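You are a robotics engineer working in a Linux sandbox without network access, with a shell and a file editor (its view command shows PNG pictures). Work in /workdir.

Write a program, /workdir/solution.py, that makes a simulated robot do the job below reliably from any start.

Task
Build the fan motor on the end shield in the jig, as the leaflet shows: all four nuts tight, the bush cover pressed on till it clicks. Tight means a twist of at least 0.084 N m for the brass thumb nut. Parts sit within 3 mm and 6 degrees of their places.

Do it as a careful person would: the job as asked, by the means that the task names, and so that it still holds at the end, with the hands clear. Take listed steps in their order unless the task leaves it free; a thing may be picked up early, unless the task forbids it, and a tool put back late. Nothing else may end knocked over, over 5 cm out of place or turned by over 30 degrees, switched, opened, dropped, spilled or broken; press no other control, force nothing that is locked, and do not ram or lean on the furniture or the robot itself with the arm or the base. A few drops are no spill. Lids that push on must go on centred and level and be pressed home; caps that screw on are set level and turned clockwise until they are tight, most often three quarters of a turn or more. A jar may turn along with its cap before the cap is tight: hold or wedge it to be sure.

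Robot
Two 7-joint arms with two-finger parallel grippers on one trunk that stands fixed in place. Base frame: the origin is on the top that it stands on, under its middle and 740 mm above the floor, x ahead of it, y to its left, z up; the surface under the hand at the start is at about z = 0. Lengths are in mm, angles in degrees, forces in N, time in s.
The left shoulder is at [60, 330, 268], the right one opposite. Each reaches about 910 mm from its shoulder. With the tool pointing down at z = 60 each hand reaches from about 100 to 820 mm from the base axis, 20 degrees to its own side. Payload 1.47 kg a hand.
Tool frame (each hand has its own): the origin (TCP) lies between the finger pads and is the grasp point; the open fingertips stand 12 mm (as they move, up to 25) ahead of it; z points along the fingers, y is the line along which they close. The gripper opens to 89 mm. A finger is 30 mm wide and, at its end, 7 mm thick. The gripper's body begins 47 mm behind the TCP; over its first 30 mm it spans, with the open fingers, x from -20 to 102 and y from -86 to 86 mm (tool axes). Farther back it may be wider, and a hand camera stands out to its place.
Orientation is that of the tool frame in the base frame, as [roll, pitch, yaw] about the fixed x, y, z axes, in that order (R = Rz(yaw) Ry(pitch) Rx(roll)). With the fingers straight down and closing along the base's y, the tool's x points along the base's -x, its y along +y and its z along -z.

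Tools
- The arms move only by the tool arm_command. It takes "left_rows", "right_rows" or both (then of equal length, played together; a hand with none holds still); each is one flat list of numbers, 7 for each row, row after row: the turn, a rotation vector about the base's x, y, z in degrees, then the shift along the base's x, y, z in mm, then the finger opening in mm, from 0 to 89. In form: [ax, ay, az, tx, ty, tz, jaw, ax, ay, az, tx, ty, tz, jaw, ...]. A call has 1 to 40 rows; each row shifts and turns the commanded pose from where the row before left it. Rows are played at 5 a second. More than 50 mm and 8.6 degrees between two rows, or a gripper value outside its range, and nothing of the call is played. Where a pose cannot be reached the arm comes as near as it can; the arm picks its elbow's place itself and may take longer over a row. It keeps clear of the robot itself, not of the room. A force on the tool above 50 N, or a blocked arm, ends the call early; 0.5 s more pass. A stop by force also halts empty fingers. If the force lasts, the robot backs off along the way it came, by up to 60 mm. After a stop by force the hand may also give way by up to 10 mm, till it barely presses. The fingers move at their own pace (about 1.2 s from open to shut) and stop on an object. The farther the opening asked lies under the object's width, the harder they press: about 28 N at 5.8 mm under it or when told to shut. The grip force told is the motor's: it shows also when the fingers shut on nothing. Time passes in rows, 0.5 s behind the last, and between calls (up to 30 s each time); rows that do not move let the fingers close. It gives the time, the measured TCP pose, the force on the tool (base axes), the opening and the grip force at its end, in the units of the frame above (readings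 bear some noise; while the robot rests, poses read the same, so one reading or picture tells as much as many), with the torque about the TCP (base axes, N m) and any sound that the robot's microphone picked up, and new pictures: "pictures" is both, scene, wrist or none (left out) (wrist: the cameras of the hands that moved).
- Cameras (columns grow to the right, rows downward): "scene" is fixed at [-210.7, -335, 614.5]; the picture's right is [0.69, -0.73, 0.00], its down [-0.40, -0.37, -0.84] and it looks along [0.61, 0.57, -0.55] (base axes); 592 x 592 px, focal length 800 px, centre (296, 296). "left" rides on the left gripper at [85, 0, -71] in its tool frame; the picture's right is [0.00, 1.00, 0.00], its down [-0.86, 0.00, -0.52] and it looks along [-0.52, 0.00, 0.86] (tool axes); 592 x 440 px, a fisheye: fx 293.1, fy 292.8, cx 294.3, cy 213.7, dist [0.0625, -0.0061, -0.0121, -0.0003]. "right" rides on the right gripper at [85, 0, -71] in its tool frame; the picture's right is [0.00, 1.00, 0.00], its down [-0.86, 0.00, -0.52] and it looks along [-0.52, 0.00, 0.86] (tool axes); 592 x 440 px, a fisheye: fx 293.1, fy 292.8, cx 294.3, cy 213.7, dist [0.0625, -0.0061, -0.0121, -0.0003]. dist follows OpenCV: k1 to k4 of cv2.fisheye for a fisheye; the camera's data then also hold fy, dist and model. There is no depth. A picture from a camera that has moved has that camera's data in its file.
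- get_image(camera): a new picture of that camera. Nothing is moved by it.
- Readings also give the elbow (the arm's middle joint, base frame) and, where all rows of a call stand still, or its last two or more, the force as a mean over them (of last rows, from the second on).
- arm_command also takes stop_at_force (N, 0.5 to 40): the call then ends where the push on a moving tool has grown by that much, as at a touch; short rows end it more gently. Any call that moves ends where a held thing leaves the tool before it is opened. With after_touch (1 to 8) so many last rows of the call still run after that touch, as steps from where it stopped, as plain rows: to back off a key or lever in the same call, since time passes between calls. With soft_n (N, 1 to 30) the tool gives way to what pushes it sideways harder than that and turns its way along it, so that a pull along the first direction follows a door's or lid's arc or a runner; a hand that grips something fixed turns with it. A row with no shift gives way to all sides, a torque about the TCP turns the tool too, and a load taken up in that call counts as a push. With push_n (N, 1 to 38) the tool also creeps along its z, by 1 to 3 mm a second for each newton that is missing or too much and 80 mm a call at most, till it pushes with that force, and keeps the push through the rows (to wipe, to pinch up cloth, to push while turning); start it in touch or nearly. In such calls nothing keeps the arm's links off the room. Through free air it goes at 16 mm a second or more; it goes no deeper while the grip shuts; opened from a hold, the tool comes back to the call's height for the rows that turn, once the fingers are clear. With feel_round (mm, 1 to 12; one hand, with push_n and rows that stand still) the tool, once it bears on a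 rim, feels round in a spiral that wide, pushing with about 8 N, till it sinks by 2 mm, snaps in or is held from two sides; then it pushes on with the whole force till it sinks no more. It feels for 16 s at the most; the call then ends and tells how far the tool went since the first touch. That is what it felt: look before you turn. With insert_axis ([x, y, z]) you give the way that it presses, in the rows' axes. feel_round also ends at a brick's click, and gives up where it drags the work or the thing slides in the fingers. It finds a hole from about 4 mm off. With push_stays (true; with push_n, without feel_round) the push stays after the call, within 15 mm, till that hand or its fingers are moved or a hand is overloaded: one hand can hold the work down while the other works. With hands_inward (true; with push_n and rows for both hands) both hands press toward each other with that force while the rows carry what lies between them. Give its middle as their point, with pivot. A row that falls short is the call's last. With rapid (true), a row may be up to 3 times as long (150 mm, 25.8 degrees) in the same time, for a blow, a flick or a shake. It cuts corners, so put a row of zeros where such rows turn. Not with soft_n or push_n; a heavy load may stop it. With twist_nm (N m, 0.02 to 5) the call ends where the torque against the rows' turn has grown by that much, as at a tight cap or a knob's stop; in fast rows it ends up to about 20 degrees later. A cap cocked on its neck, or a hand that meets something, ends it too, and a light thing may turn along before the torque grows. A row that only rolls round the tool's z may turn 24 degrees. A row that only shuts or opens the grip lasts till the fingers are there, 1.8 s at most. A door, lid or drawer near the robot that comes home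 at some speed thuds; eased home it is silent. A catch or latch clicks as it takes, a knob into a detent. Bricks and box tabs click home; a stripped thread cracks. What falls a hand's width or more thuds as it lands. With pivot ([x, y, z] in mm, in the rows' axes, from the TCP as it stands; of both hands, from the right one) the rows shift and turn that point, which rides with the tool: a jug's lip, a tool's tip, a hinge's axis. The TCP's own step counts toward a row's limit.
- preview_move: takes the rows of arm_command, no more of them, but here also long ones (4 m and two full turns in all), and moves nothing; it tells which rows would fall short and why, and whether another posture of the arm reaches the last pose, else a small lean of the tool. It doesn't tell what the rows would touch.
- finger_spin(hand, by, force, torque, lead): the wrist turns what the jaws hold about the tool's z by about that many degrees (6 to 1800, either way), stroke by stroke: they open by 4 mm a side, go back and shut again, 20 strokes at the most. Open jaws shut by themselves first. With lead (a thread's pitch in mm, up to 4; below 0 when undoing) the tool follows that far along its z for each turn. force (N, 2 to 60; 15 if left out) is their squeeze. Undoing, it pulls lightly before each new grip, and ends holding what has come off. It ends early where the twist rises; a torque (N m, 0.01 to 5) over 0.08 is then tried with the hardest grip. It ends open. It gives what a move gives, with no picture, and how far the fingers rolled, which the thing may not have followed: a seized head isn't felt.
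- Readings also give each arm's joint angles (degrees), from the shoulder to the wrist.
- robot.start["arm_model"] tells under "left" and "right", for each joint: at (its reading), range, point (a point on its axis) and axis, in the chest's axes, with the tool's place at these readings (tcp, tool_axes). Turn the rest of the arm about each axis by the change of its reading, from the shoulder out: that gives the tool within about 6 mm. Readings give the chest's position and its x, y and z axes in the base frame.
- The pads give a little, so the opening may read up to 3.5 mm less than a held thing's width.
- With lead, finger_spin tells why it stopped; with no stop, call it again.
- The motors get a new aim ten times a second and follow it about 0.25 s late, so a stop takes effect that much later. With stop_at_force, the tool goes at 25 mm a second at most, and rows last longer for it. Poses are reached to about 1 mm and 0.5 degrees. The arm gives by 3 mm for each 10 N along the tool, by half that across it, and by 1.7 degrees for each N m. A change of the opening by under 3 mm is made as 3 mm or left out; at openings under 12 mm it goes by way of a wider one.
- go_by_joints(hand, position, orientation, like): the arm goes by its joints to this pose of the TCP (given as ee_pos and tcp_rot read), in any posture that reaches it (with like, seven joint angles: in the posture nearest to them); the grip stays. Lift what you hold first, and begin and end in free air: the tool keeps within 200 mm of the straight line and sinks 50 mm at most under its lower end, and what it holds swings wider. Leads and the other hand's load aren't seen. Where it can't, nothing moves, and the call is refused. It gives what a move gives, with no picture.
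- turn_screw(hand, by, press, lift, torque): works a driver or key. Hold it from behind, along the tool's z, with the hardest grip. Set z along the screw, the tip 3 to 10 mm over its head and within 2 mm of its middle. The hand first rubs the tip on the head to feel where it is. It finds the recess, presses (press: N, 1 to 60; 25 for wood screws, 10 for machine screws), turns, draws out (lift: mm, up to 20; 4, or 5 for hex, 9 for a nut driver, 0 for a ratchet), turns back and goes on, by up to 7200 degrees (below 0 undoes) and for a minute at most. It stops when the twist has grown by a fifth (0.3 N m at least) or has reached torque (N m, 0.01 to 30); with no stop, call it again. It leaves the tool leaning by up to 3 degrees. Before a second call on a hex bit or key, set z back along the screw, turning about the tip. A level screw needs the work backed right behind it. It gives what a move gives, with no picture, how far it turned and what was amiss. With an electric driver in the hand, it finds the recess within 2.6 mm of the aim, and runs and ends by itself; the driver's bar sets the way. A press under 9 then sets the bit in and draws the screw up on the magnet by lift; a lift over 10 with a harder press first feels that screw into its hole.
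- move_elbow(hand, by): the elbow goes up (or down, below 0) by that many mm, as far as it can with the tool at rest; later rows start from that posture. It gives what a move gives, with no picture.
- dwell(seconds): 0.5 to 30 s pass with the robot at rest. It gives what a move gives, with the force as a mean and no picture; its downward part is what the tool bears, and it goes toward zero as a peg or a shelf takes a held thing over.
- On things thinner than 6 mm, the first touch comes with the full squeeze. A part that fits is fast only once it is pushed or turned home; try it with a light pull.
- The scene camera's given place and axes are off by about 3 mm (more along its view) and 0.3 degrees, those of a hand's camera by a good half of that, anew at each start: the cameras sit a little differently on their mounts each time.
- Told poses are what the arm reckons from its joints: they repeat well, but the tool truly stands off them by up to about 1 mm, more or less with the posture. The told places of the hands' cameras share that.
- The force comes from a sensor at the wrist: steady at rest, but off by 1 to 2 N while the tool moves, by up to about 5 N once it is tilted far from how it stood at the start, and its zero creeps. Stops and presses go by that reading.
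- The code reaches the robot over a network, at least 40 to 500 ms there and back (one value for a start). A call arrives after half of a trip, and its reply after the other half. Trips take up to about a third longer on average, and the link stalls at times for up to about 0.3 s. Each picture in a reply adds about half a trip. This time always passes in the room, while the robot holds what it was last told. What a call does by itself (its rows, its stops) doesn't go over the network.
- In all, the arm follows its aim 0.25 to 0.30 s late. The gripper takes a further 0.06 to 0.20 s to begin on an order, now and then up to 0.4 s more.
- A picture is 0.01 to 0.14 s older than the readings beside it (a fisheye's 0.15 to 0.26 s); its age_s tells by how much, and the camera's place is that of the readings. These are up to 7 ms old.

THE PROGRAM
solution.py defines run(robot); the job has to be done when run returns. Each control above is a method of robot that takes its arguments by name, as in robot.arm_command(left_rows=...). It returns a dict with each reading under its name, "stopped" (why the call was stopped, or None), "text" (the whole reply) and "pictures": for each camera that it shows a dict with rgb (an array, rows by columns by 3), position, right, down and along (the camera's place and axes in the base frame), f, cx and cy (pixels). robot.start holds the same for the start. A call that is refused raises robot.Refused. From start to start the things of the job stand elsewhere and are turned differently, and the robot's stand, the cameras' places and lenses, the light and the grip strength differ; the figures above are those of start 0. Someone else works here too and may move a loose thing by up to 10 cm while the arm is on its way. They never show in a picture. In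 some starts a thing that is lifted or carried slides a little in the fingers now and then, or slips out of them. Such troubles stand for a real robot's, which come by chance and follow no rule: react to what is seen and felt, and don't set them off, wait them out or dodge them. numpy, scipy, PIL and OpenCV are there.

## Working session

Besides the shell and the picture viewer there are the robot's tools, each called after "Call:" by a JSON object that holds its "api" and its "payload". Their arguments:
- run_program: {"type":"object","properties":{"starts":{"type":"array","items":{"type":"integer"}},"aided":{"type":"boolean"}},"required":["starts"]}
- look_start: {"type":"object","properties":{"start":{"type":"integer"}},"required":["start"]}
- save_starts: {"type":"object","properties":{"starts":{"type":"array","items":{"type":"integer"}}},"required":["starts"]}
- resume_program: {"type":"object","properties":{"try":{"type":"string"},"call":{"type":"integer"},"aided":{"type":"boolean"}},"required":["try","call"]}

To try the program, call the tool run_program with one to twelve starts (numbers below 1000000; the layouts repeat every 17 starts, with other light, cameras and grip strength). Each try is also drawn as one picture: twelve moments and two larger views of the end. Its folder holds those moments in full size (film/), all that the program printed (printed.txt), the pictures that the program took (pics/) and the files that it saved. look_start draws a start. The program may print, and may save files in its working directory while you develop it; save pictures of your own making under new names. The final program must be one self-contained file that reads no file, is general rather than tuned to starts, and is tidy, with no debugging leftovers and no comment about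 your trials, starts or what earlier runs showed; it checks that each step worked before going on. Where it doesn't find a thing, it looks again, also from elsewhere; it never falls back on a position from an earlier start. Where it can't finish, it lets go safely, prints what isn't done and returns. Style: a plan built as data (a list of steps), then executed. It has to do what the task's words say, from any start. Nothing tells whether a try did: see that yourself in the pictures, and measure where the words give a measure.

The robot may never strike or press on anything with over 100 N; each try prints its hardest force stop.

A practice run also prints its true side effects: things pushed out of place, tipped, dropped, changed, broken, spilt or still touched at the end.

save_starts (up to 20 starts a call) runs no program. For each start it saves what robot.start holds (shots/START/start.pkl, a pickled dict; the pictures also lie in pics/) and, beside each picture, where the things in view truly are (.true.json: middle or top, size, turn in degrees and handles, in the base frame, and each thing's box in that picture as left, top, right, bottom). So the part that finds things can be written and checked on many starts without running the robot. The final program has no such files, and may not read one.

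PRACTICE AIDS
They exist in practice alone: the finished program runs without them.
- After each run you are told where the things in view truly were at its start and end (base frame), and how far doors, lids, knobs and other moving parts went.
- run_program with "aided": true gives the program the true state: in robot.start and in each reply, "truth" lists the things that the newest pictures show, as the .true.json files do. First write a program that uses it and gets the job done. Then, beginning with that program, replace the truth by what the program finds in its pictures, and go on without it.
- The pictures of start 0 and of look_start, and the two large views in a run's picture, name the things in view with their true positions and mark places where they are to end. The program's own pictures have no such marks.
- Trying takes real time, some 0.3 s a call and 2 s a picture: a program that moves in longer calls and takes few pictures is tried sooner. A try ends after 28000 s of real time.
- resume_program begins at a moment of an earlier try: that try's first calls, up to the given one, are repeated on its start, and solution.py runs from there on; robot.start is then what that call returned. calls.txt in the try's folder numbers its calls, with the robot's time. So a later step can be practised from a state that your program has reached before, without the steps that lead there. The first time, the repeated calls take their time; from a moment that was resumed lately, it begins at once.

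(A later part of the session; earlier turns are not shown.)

View /workdir/dev/leaf0.png

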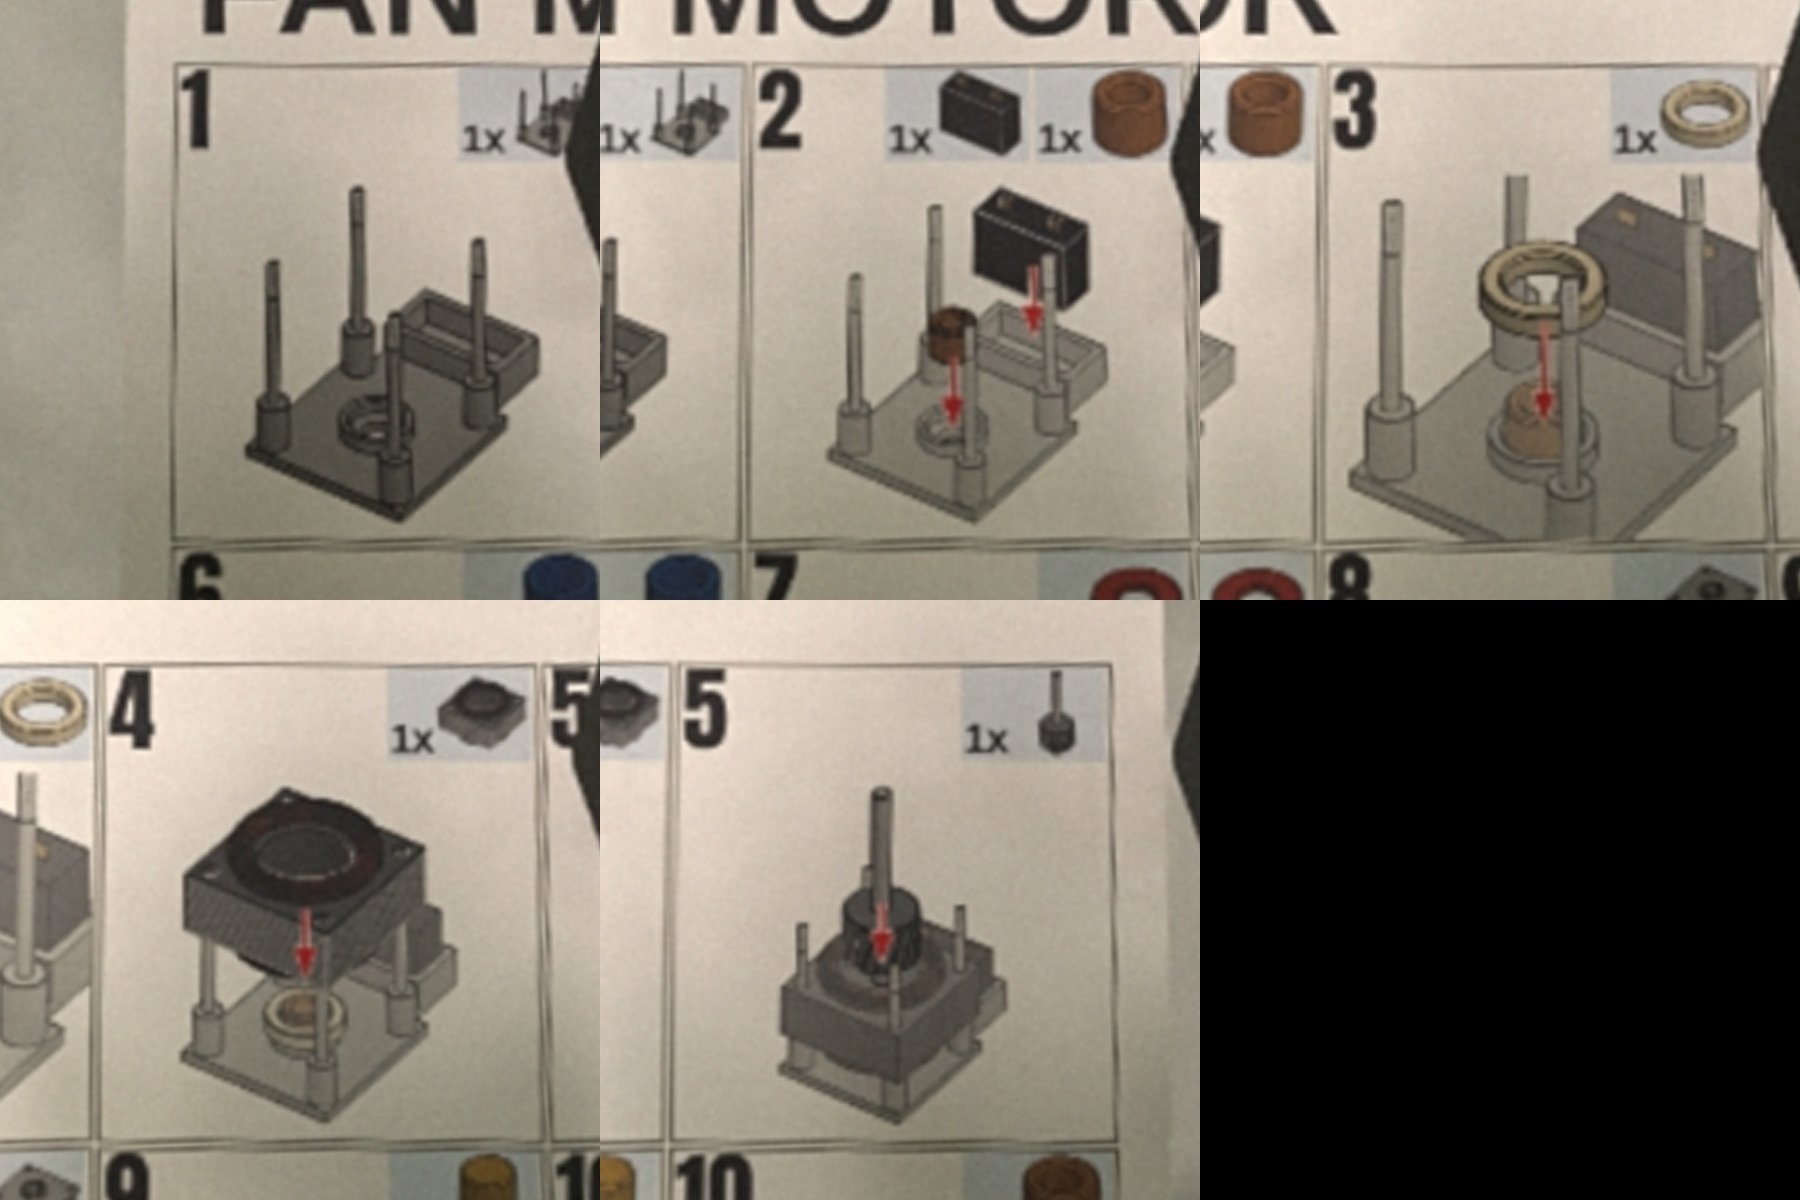

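View /workdir/dev/leaf1.png

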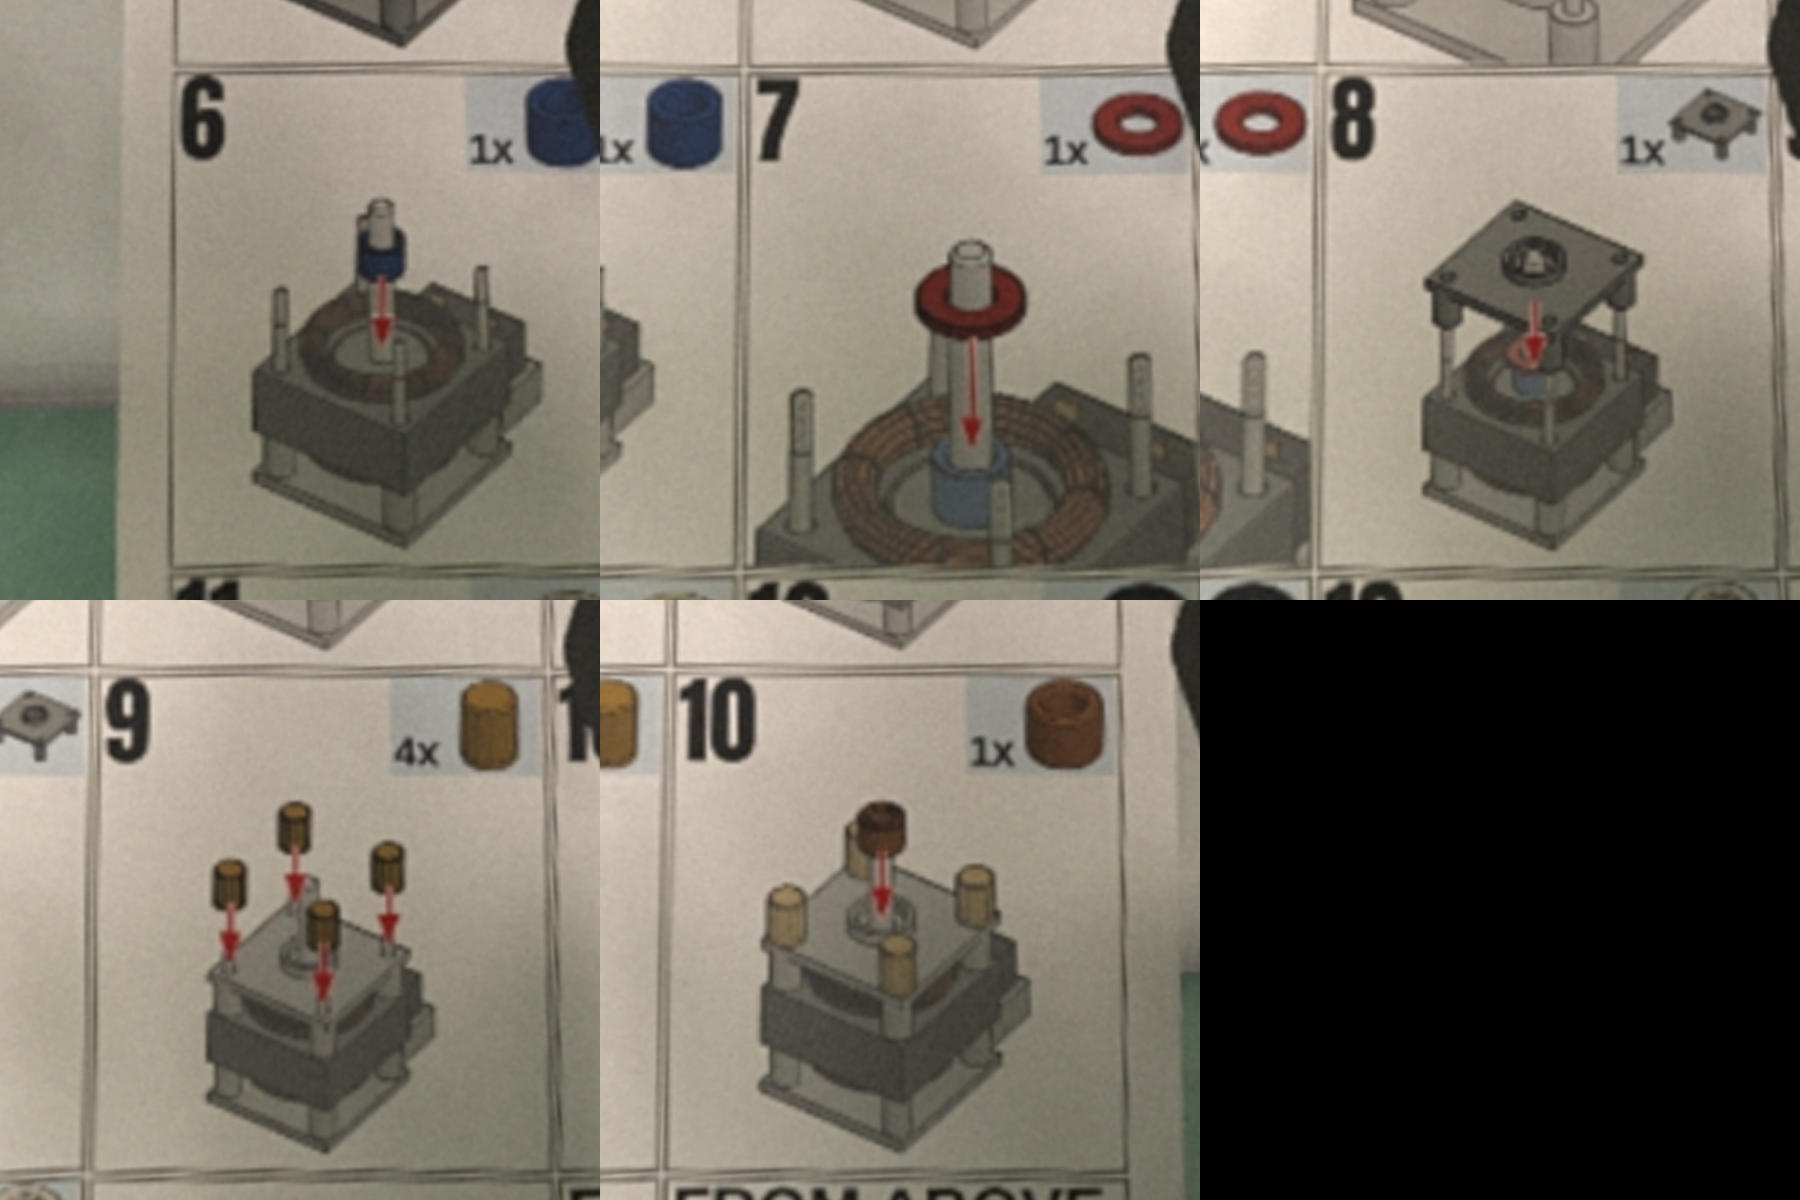

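View /workdir/dev/leaf2.png

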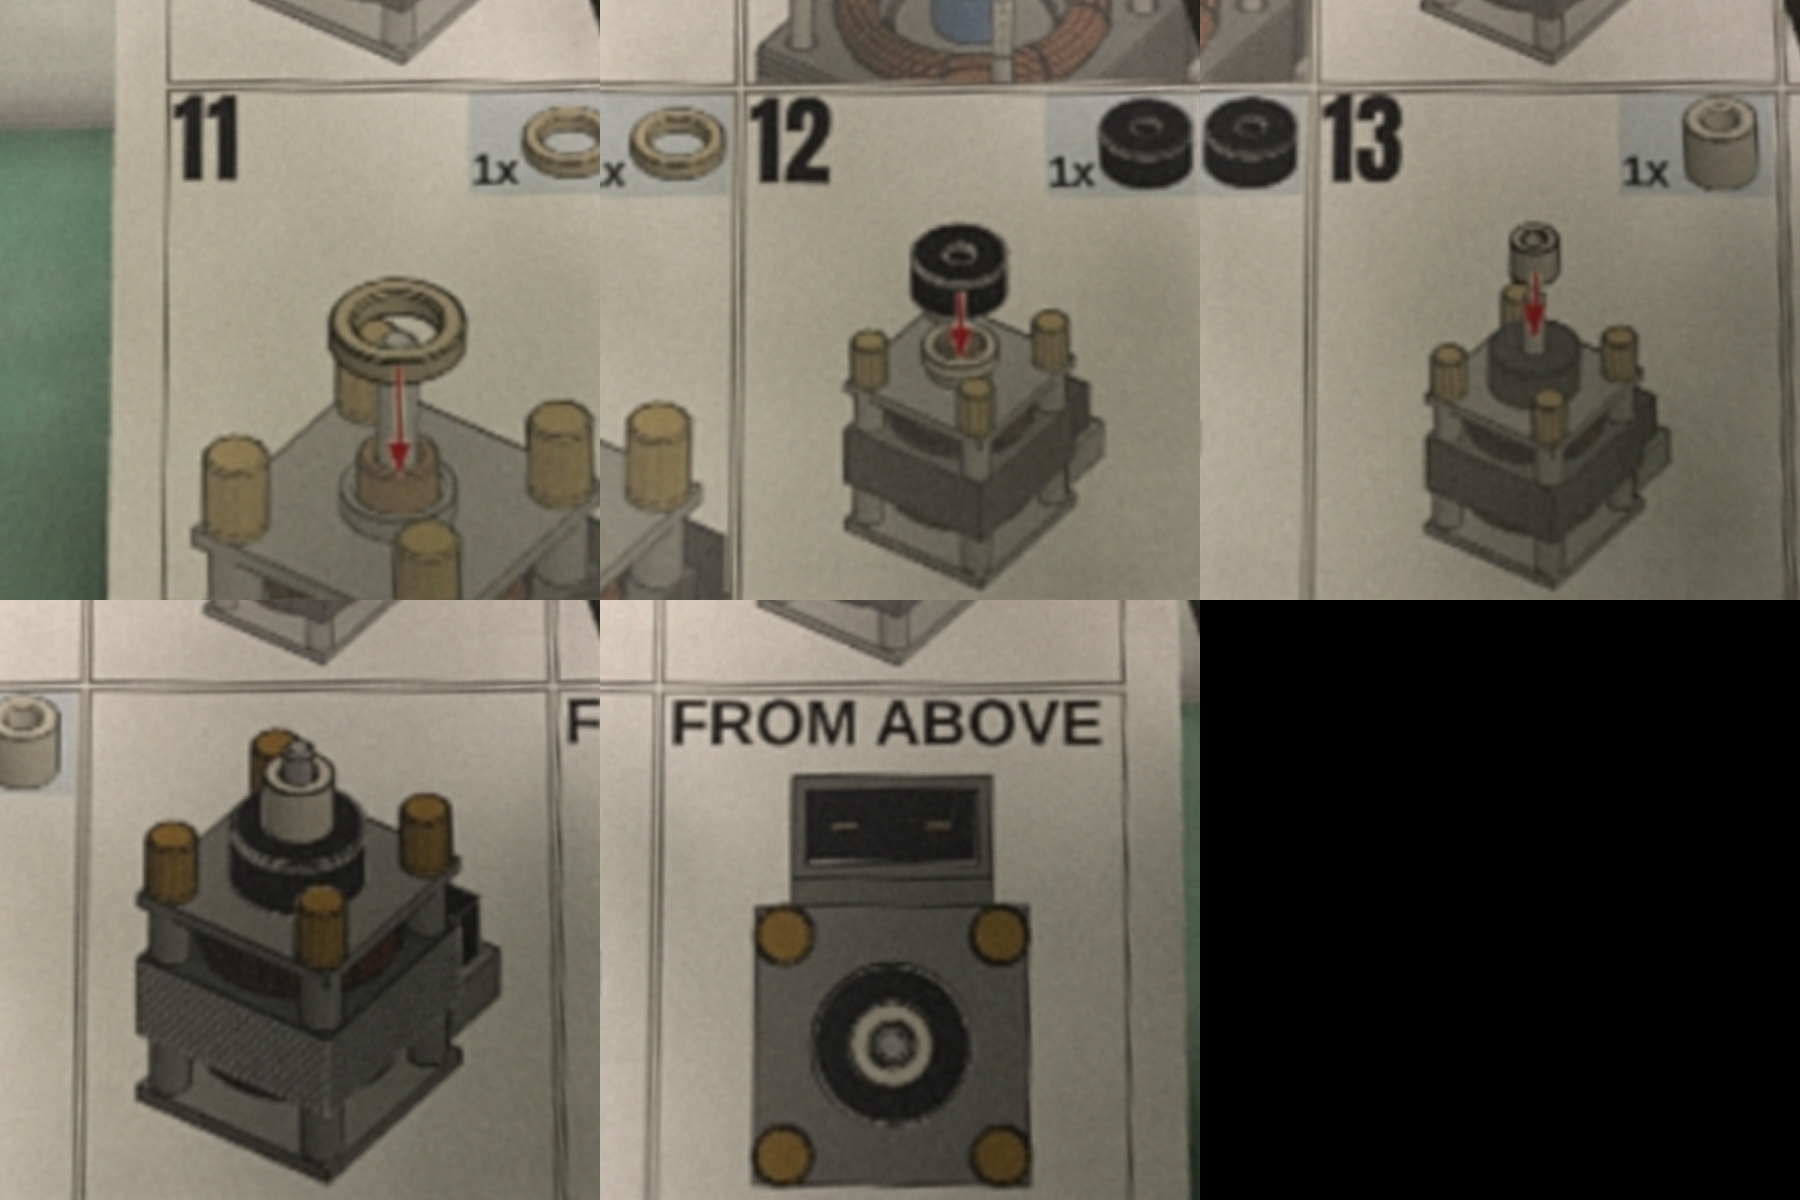

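View /workdir/runs/002_start0/film.png

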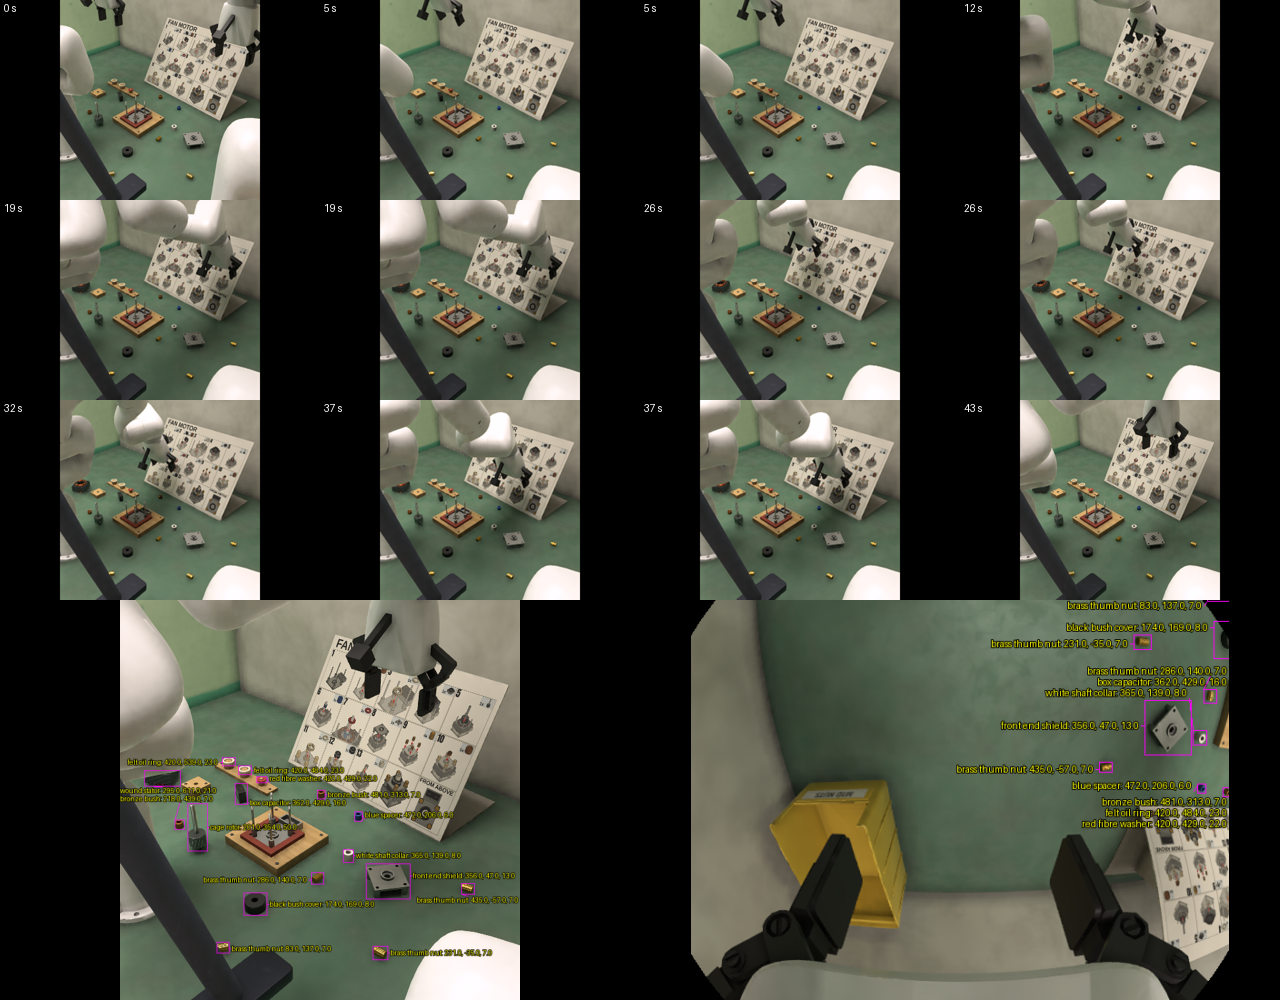

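```bash
cd /workdir; cat > dev/lib0.py <<'E'
LOG=open('log.txt','w')
def log(*a): print(*a,file=LOG,flush=True)
class Arm:
    def __init__(s,robot,hand):
        s.r=robot; s.h=hand; s.read(robot.start); s.jaw=min(88.,s.w)
    def read(s,o):
        s.o=o; s.p=np.array(o[s.h+'_ee_pos']); s.R=Rot.from_euler('xyz',o[s.h+'_tcp_rot'],degrees=True).as_matrix()
        s.F=np.array(o[s.h+'_contact_force']); s.w=o[s.h+'_width']
    def rows(s,p,R,jaw,step=45,ang=8):
        rv=Rot.from_matrix(R@s.R.T).as_rotvec(degrees=True); d=np.array(p,float)-s.p
        n=int(max(1,np.ceil(np.linalg.norm(d)/step),np.ceil(np.linalg.norm(rv)/ang)))
        return [float(x) for x in list(rv/n)+list(d/n)+[jaw]]*n
    def go(s,p=None,R=None,jaw=None,step=45,ang=8,**kw):
        p=s.p if p is None else p; R=s.R if R is None else R
        if jaw is not None: s.jaw=jaw
        o=s.r.arm_command(**{s.h+'_rows':s.rows(p,R,s.jaw,step,ang)},**kw); s.read(o)
        log(s.h,o['clock'],'go',np.round(p,1),'->',s.p,'err',np.round(np.degrees(Rot.from_matrix(R@s.R.T).magnitude()),2),'F',s.F,'w',s.w,o['stopped'],'q',o[s.h+'_joint angles'])
        return o
    def raw(s,rows,**kw):
        p0=s.p.copy();R0=s.R
        o=s.r.arm_command(**{s.h+'_rows':[float(x) for r in rows for x in r]},**kw); s.read(o)
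        log(s.h,o['clock'],'raw',np.round(np.sum(rows,0)[:6],2),kw,'moved',np.round(s.p-p0,1),np.round(Rot.from_matrix(s.R@R0.T).as_rotvec(degrees=True),2),s.p,'F',s.F,'w',s.w,o[s.h+'_finger_force'],o['stopped'])
        return o
    def snap(s):
        o=s.r.get_image(camera=s.h); c=o['pictures'][s.h]; c['tcp']=s.p.copy(); c['R']=s.R.copy(); c['w']=s.w; c['truth']=o.get('truth'); c['q']=s.o[s.h+'_joint angles']; return c
DOWN=np.diag([-1.,1,-1])
def RZ(a): return Rot.from_euler('z',a,degrees=True).as_matrix()
def RY(a): return Rot.from_euler('y',a,degrees=True).as_matrix()
def RX(a): return Rot.from_euler('x',a,degrees=True).as_matrix()
CAM=np.array([85,0,-71.])
E
cat > dev/e2.py <<'E'
def run(robot):
    L=Arm(robot,'left'); R=Arm(robot,'right')
    P={}
    R.go([300,-300,300])
    L.go([330,280,250],DOWN)
    for d in ([0,0,0],[0,0,0],[0,0,0],[.3,0,0],[.3,0,0],[.3,0,0],[0,.5,0],[0,.5,0],[0,-1,0],[0,0,1],[0,0,-1],[2,0,0],[-2,0,0],[5,0,0],[-5,0,0],[0,20,0],[0,0,0],[0,-20,0],[0,0,0]):
        L.raw([[0,0,0]+d+[88]])
    for i in range(4): L.go([330,280,250],DOWN)
    for i in range(3): L.raw([[.2,0,0,0,0,0,88]])
    J=np.array([310,279,0.])
    for yaw in (0,-60,-120,-170):
        for z in (135,):
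            L.go(J+[0,0,z],RZ(yaw)@DOWN); P[f'jig{yaw}']=L.snap()
    L.go(J+[0,0,200],DOWN)
    Rt=RY(31)@DOWN
    L.go(J+[0,0,200]-Rt@CAM,Rt); P['jigtop']=L.snap()
    L.go(J+[0,0,200],DOWN)
    for w in (88,60,40,25,13,0):
        L.raw([[0,0,0,0,0,0,w]]); P[f'w{w}']=L.snap()
    L.raw([[0,0,0,0,0,0,88]])
    for n,p,z,yaw in (('cap',[362,429],52,0),('rack1',[420,429],45,0),('rack2',[420,484],45,0),('block',[326,533],50,0),('stator',[295,611],62,60),('bush',[481,313],32,0),('spacer',[472,206],32,0),('collar',[365,139],35,-60),('shield',[356,47],48,-60)):
        Rt=RZ(yaw)@DOWN
        L.go([*L.p[:2],150]); L.go([*p,150],Rt); L.go([*p,z],Rt); P[n]=L.snap()
    L.go([*L.p[:2],200]); L.go([300,400,250],DOWN)
    for n,p,z,yaw in (('nutA',[435,-57],32,13),('nutB',[435,-57],32,103),('nutC',[231,-35],32,96),('nutD',[231,-35],32,51),('nutE',[286,140],32,2),('cover',[174,169],36,110)):
        Rt=RZ(yaw)@DOWN
        R.go([*R.p[:2],150]); R.go([*p,150],Rt); R.go([*p,z],Rt); P[n]=R.snap()
    R.go([*R.p[:2],200])
    pickle.dump(P,open('P.pkl','wb'))
E
cat dev/base.py dev/lib0.py dev/e2.py > solution.py
```

```text
(no output)
```

Call:
{"api": "run_program", "payload": {"starts": [0], "aided": true}}

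```text
start 0: the program ran to its end; ended at 180 s after 116 calls; force stops 0; side effects: none; picture: runs/003_start0/film.png
truly, at the start (base frame, mm): bronze bush middle [481.0, 313.0, 7.0], turned 42.0 degrees; felt oil ring middle [420.0, 539.0, 23.0], turned -90.0 degrees; bronze bush middle [218.0, 439.0, 7.0], turned -13.0 degrees; felt oil ring middle [420.0, 484.0, 23.0], turned -90.0 degrees; wound stator middle [295.0, 611.0, 21.0], turned -144.0 degrees; cage rotor middle [201.0, 354.0, 50.0], turned -20.0 degrees; blue spacer middle [472.0, 206.0, 6.0], turned 69.0 degrees; red fibre washer middle [420.0, 429.0, 22.0], turned -90.0 degrees; front end shield middle [356.0, 47.0, 13.0], turned 53.0 degrees; white shaft collar middle [365.0, 139.0, 8.0], turned 116.0 degrees; box capacitor middle [362.0, 429.0, 16.0], turned -116.0 degrees; brass thumb nut middle [435.0, -57.0, 7.0], turned 103.0 degrees; brass thumb nut middle [231.0, -35.0, 7.0], turned 96.0 degrees; brass thumb nut middle [286.0, 140.0, 7.0], turned 2.0 degrees; brass thumb nut middle [83.0, 137.0, 7.0], turned -33.0 degrees; black bush cover middle [174.0, 169.0, 8.0], turned -139.0 degrees
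truly, at the end (base frame, mm): bronze bush middle [481.0, 313.0, 7.0], turned 42.0 degrees; felt oil ring middle [420.0, 539.0, 23.0], turned -90.0 degrees; bronze bush middle [218.0, 439.0, 7.0], turned -13.0 degrees; felt oil ring middle [420.0, 484.0, 23.0], turned -90.0 degrees; wound stator middle [295.0, 611.0, 21.0], turned -144.0 degrees; cage rotor middle [201.0, 354.0, 50.0], turned -20.0 degrees; blue spacer middle [472.0, 206.0, 6.0], turned 69.0 degrees; red fibre washer middle [420.0, 429.0, 22.0], turned -90.0 degrees; front end shield middle [356.0, 47.0, 13.0], turned 53.0 degrees; white shaft collar middle [365.0, 139.0, 8.0], turned 116.0 degrees; box capacitor middle [362.0, 429.0, 16.0], turned -116.0 degrees; brass thumb nut middle [435.0, -57.0, 7.0], turned 103.0 degrees; brass thumb nut middle [231.0, -35.0, 7.0], turned 96.0 degrees; brass thumb nut middle [286.0, 140.0, 7.0], turned 2.0 degrees; brass thumb nut middle [83.0, 137.0, 7.0], turned -33.0 degrees; black bush cover middle [174.0, 169.0, 8.0], turned -139.0 degrees
```

```bash
cd /workdir; D=$(ls -d runs/* | tail -1); echo $D; cut -c1-200 $D/log.txt | head -52; grep -v None $D/log.txt
```

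```text
runs/003_start0
right 3.3 go [ 300 -300  300] -> [ 300.5 -298.8  300.4] err 0.0 F [ 0.   0.2 -0.2] w 88.8 None q [21.9, -48.7, -9.6, 143.3, -7.2, 85.0, -163.8]
left 6.3 go [330 280 250] -> [330.4 281.  250.8] err 0.0 F [ 0.   0.3 -0.1] w 88.8 None q [-28.7, -48.0, 29.8, 146.8, 22.2, 78.1, 167.5]
left 7.5 raw [0 0 0 0 0 0] {} moved [-0.1 -0.1 -0.2] [0. 0. 0.] [330.3 280.9 250.6] F [-0.1  0.3 -0.2] w 88.8 0.1 None
left 8.7 raw [0 0 0 0 0 0] {} moved [0.1 0.  0. ] [0. 0. 0.] [330.4 280.9 250.6] F [-0.1  0.3 -0.2] w 88.8 0.1 None
left 9.8 raw [0 0 0 0 0 0] {} moved [0. 0. 0.] [0. 0. 0.] [330.4 280.9 250.6] F [-0.1  0.4 -0.1] w 88.8 0.1 None
left 11.9 raw [0.  0.  0.  0.3 0.  0. ] {} moved [ 0.7 -0.7  0.1] [0. 0. 0.] [331.1 280.2 250.7] F [ 0.   0.3 -0.3] w 88.8 0.1 None
left 13.2 raw [0.  0.  0.  0.3 0.  0. ] {} moved [ 0.1 -0.1  0.1] [-0.  -0.1 -0. ] [331.2 280.1 250.8] F [0.  0.1 0. ] w 88.8 0.1 None
left 14.3 raw [0.  0.  0.  0.3 0.  0. ] {} moved [-0.1  0.1 -0.1] [0. 0. 0.] [331.1 280.2 250.7] F [ 0.   0.1 -0.1] w 88.8 0.0 None
left 15.6 raw [0.  0.  0.  0.  0.5 0. ] {} moved [-0.1  0.   0. ] [0. 0. 0.] [331.  280.2 250.7] F [ 0.   0.2 -0.1] w 88.8 0.1 None
left 16.8 raw [0.  0.  0.  0.  0.5 0. ] {} moved [ 0.1  1.6 -1.4] [0.  0.1 0. ] [331.1 281.8 249.3] F [0.1 0.2 0. ] w 88.8 0.0 None
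left 17.9 raw [ 0  0  0  0 -1  0] {} moved [ 0.1 -1.6  0.5] [0. 0. 0.] [331.2 280.2 249.8] F [-0.2  0.2 -0.1] w 88.8 0.1 None
left 19.2 raw [0 0 0 0 0 1] {} moved [-0.2  0.1  1. ] [0. 0. 0.] [331.  280.3 250.8] F [-0.2  0.3 -0.2] w 88.8 0.0 None
left 20.5 raw [ 0  0  0  0  0 -1] {} moved [ 0.  -0.1 -0.1] [0. 0. 0.] [331.  280.2 250.7] F [-0.1  0.3 -0.1] w 88.8 0.2 None
left 21.7 raw [0 0 0 2 0 0] {} moved [ 2.1  0.  -0.3] [0. 0. 0.] [333.1 280.2 250.4] F [-0.2  0.5 -0.2] w 88.8 0.1 None
left 22.9 raw [ 0  0  0 -2  0  0] {} moved [-1.8  0.2 -0.2] [0. 0. 0.] [331.3 280.4 250.2] F [ 0.1  0.4 -0.2] w 88.8 0.0 None
left 24.1 raw [0 0 0 5 0 0] {} moved [ 4.5 -0.3  0. ] [0. 0. 0.] [335.8 280.1 250.2] F [-0.3  0.3  0.2] w 88.8 0.0 None
left 25.2 raw [ 0  0  0 -5  0  0] {} moved [-4.6  0.1  0.1] [-0.  -0.1 -0. ] [331.2 280.2 250.3] F [0.2 0.4 0. ] w 88.8 0.0 None
left 26.4 raw [ 0  0  0  0 20  0] {} moved [-0.8 20.3 -0.3] [-0.1  0.1 -0. ] [330.4 300.5 250. ] F [-0.1  0.   0. ] w 88.8 0.1 None
left 27.6 raw [0 0 0 0 0 0] {} moved [ 0.1  0.1 -0.2] [ 0.1 -0.  -0. ] [330.5 300.6 249.8] F [-0.2  0.   0. ] w 88.8 0.0 None
left 28.9 raw [  0   0   0   0 -20   0] {} moved [  0.4 -21.    0. ] [ 0.1 -0.1  0. ] [330.9 279.6 249.8] F [-0.2  0.   0. ] w 88.8 0.1 None
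left 30.1 raw [0 0 0 0 0 0] {} moved [-0.1  0.4 -0.2] [-0.1  0.1 -0. ] [330.8 280.  249.6] F [-0.2  0.1 -0.1] w 88.8 0.0 None
left 31.3 go [330 280 250] -> [330.4 280.5 250.8] err 0.0 F [-0.1  0.2  0.1] w 88.8 None q [-32.0, -49.5, 32.0, 146.6, 24.3, 79.2, 165.3]
left 32.6 go [330 280 250] -> [329.3 280.1 249.6] err 0.0 F [0.  0.1 0.1] w 88.8 None q [-31.8, -49.7, 32.1, 146.8, 24.4, 79.1, 165.4]
left 33.8 go [330 280 250] -> [330.3 279.2 249.7] err 0.0 F [0.1 0.1 0.2] w 88.8 None q [-31.9, -49.5, 32.3, 146.7, 24.5, 79.1, 165.5]
left 35.0 go [330 280 250] -> [330.3 280.7 250.6] err 0.0 F [ 0.   0.  -0.1] w 88.8 None q [-32.0, -49.5, 32.1, 146.6, 24.3, 79.2, 165.3]
left 36.2 raw [0.2 0.  0.  0.  0.  0. ] {} moved [-0.1 -0.1 -0.1] [0. 0. 0.] [330.2 280.6 250.5] F [0.  0.  0.1] w 88.8 0.0 None
left 37.5 raw [0.2 0.  0.  0.  0.  0. ] {} moved [0. 0. 0.] [0. 0. 0.] [330.2 280.6 250.5] F [0.1 0.1 0. ] w 88.8 0.0 None
left 38.6 raw [0.2 0.  0.  0.  0.  0. ] {} moved [ 0.1 -0.1  0. ] [ 0.7 -0.1  0. ] [330.3 280.5 250.5] F [ 0.1  0.1 -0.1] w 88.8 0.0 None
left 40.2 go [310. 279. 135.] -> [309.3 279.1 134.9] err 0.32 F [ 0.1  0.  -0.2] w 88.8 None q [-27.7, -47.5, 41.0, 163.9, 33.8, 60.7, 164.5]
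left 43.5 go [310. 279. 135.] -> [310.5 279.2 134.8] err 0.36 F [-0.1  0.4  0. ] w 88.8 None q [-15.9, -41.8, 29.0, 164.8, 23.2, 55.8, 112.7]
left 46.6 go [310. 279. 135.] -> [309.3 279.  134.6] err 0.3 F [-0.2  0.3  0. ] w 88.8 None q [-3.7, -39.2, 16.3, 165.6, 13.1, 53.2, 61.0]
left 49.7 go [310. 279. 135.] -> [310.5 278.9 135.5] err 0.41 F [0.1 0.2 0. ] w 88.8 None q [6.2, -38.2, 5.5, 165.9, 4.8, 52.1, 17.6]
left 55.7 go [310. 279. 200.] -> [310.5 278.8 199.9] err 0.33 F [0.  0.4 0.1] w 88.8 None q [-31.8, -54.8, 36.5, 156.1, 30.4, 74.8, 162.9]
left 57.7 go [346.3 279.   95.4] -> [346.5 279.1  95.3] err 0.61 F [ 0.2 -0.8 -0.2] w 88.8 None q [-101.0, -13.7, 107.0, 135.2, 15.3, 73.7, 173.8]
left 60.3 go [310. 279. 200.] -> [309.6 278.3 199.7] err 0.57 F [0.1 0.4 0. ] w 88.8 None q [-36.6, -58.7, 39.9, 156.1, 34.4, 77.5, 158.9]
left 61.5 raw [0 0 0 0 0 0] {} moved [ 0.5  0.1 -0.1] [0.1 0.2 0. ] [310.1 278.4 199.6] F [ 0.1  0.3 -0.1] w 88.8 0.0 None
left 63.9 raw [0 0 0 0 0 0] {} moved [-0.1  0.  -0.1] [0. 0. 0.] [310.  278.4 199.5] F [0.  0.3 0. ] w 60.1 0.0 None
left 66.1 raw [0 0 0 0 0 0] {} moved [0. 0. 0.] [0. 0. 0.] [310.  278.4 199.5] F [ 0.   0.3 -0.1] w 40.0 0.1 None
left 68.3 raw [0 0 0 0 0 0] {} moved [0. 0. 0.] [0. 0. 0.] [310.  278.4 199.5] F [-0.1  0.3 -0.1] w 24.8 0.1 None
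left 70.2 raw [0 0 0 0 0 0] {} moved [ 0.   0.  -0.1] [0. 0. 0.] [310.  278.4 199.4] F [ 0.   0.3 -0.1] w 12.7 0.1 None
left 72.5 raw [0 0 0 0 0 0] {} moved [0. 0. 0.] [0. 0. 0.] [310.  278.4 199.4] F [ 0.   0.4 -0.1] w 0.0 22.9 None
left 75.5 raw [0 0 0 0 0 0] {} moved [ 0.   0.1 -0.1] [0. 0. 0.] [310.  278.5 199.3] F [ 0.   0.3 -0.2] w 87.6 0.1 None
left 77.1 go [310.  278.5 150. ] -> [309.6 279.3 150.2] err 0.1 F [ 0.1  0.3 -0.1] w 87.6 None q [-35.8, -55.4, 46.1, 161.8, 39.6, 68.7, 158.3]
left 79.0 go [362 429 150] -> [361.7 429.2 150.1] err 0.32 F [ 0.1  0.2 -0.1] w 87.6 None q [-59.7, -31.3, 41.1, 152.9, 24.7, 54.3, 141.7]
left 80.7 go [362 429  52] -> [362.4 428.6  52.2] err 0.37 F [-0.3  0.2 -0.2] w 87.6 None q [-67.2, -11.6, 52.7, 158.9, 18.8, 29.8, 148.6]
left 82.9 go [362.4 428.6 150. ] -> [362.1 428.5 149.9] err 0.37 F [ 0.1  0.7 -0.3] w 87.6 None q [-60.6, -31.6, 42.1, 152.7, 25.4, 54.6, 141.6]
left 84.3 go [420 429 150] -> [421.1 428.8 150.5] err 0.22 F [0.1 0.1 0.1] w 87.6 None q [-67.0, -18.6, 50.6, 142.6, 18.4, 51.2, 150.3]
left 85.8 go [420 429  45] -> [418.7 428.4  44.6] err 0.24 F [-0.3  0.2 -0.2] w 87.6 None q [-73.9, 5.5, 57.2, 149.1, -9.4, 28.1, 171.5]
left 88.2 go [418.7 428.4 150. ] -> [418.8 428.5 150. ] err 0.22 F [ 0.1  0.2 -0.2] w 87.6 None q [-70.3, -21.2, 53.6, 143.3, 22.1, 51.5, 147.4]
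left 89.8 go [420 484 150] -> [420.2 484.9 149.5] err 0.17 F [ 0.3  0.  -0.1] w 87.6 None q [-76.8, -13.9, 52.5, 139.6, 14.4, 50.0, 145.7]
left 91.5 go [420 484  45] -> [419.8 484.1  45.1] err 0.2 F [ 0.6  0.9 -0.6] w 87.6 None q [-77.8, 10.1, 52.9, 144.7, -16.2, 30.4, 168.7]
left 93.8 go [419.8 484.1 150. ] -> [419.9 483.3 150.1] err 0.28 F [ 0.3  0.  -0.3] w 87.6 None q [-81.0, -16.0, 56.7, 139.7, 17.3, 50.5, 143.2]
```

```bash
cd /workdir; python3 - <<'E'
import sys; sys.path.insert(0,'dev')
from base import *
P=pickle.load(open('runs/003_start0/P.pkl','rb'))
def sheet(names,fn,cols=3,crop=None,z=1):
    ims=[]
    for n in names:
        im=P[n]['rgb'][...,::-1]
        if crop: im=im[crop[1]:crop[3],crop[0]:crop[2]]
        im=cv2.resize(im,None,fx=z,fy=z,interpolation=cv2.INTER_CUBIC).copy()
        cv2.putText(im,n,(5,20),0,.7,(0,255,255),2); ims.append(im)
    while len(ims)%cols: ims.append(np.zeros_like(ims[0]))
    cv2.imwrite(fn,np.vstack([np.hstack(ims[i:i+cols]) for i in range(0,len(ims),cols)]))
sheet(['jig0','jig-60','jig-120','jigtop'],'dev/a.png',2,(170,60,420,330),3)
sheet(['w88','w60','w40','w25','w13','w0'],'dev/b.png',3)
sheet(['cap','rack1','rack2','block','stator','bush','spacer','collar','shield','nutA','nutB','nutC','nutD','nutE','cover'],'dev/c.png',5,(205,130,385,330),2)
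E
```

```text
(no output)
```

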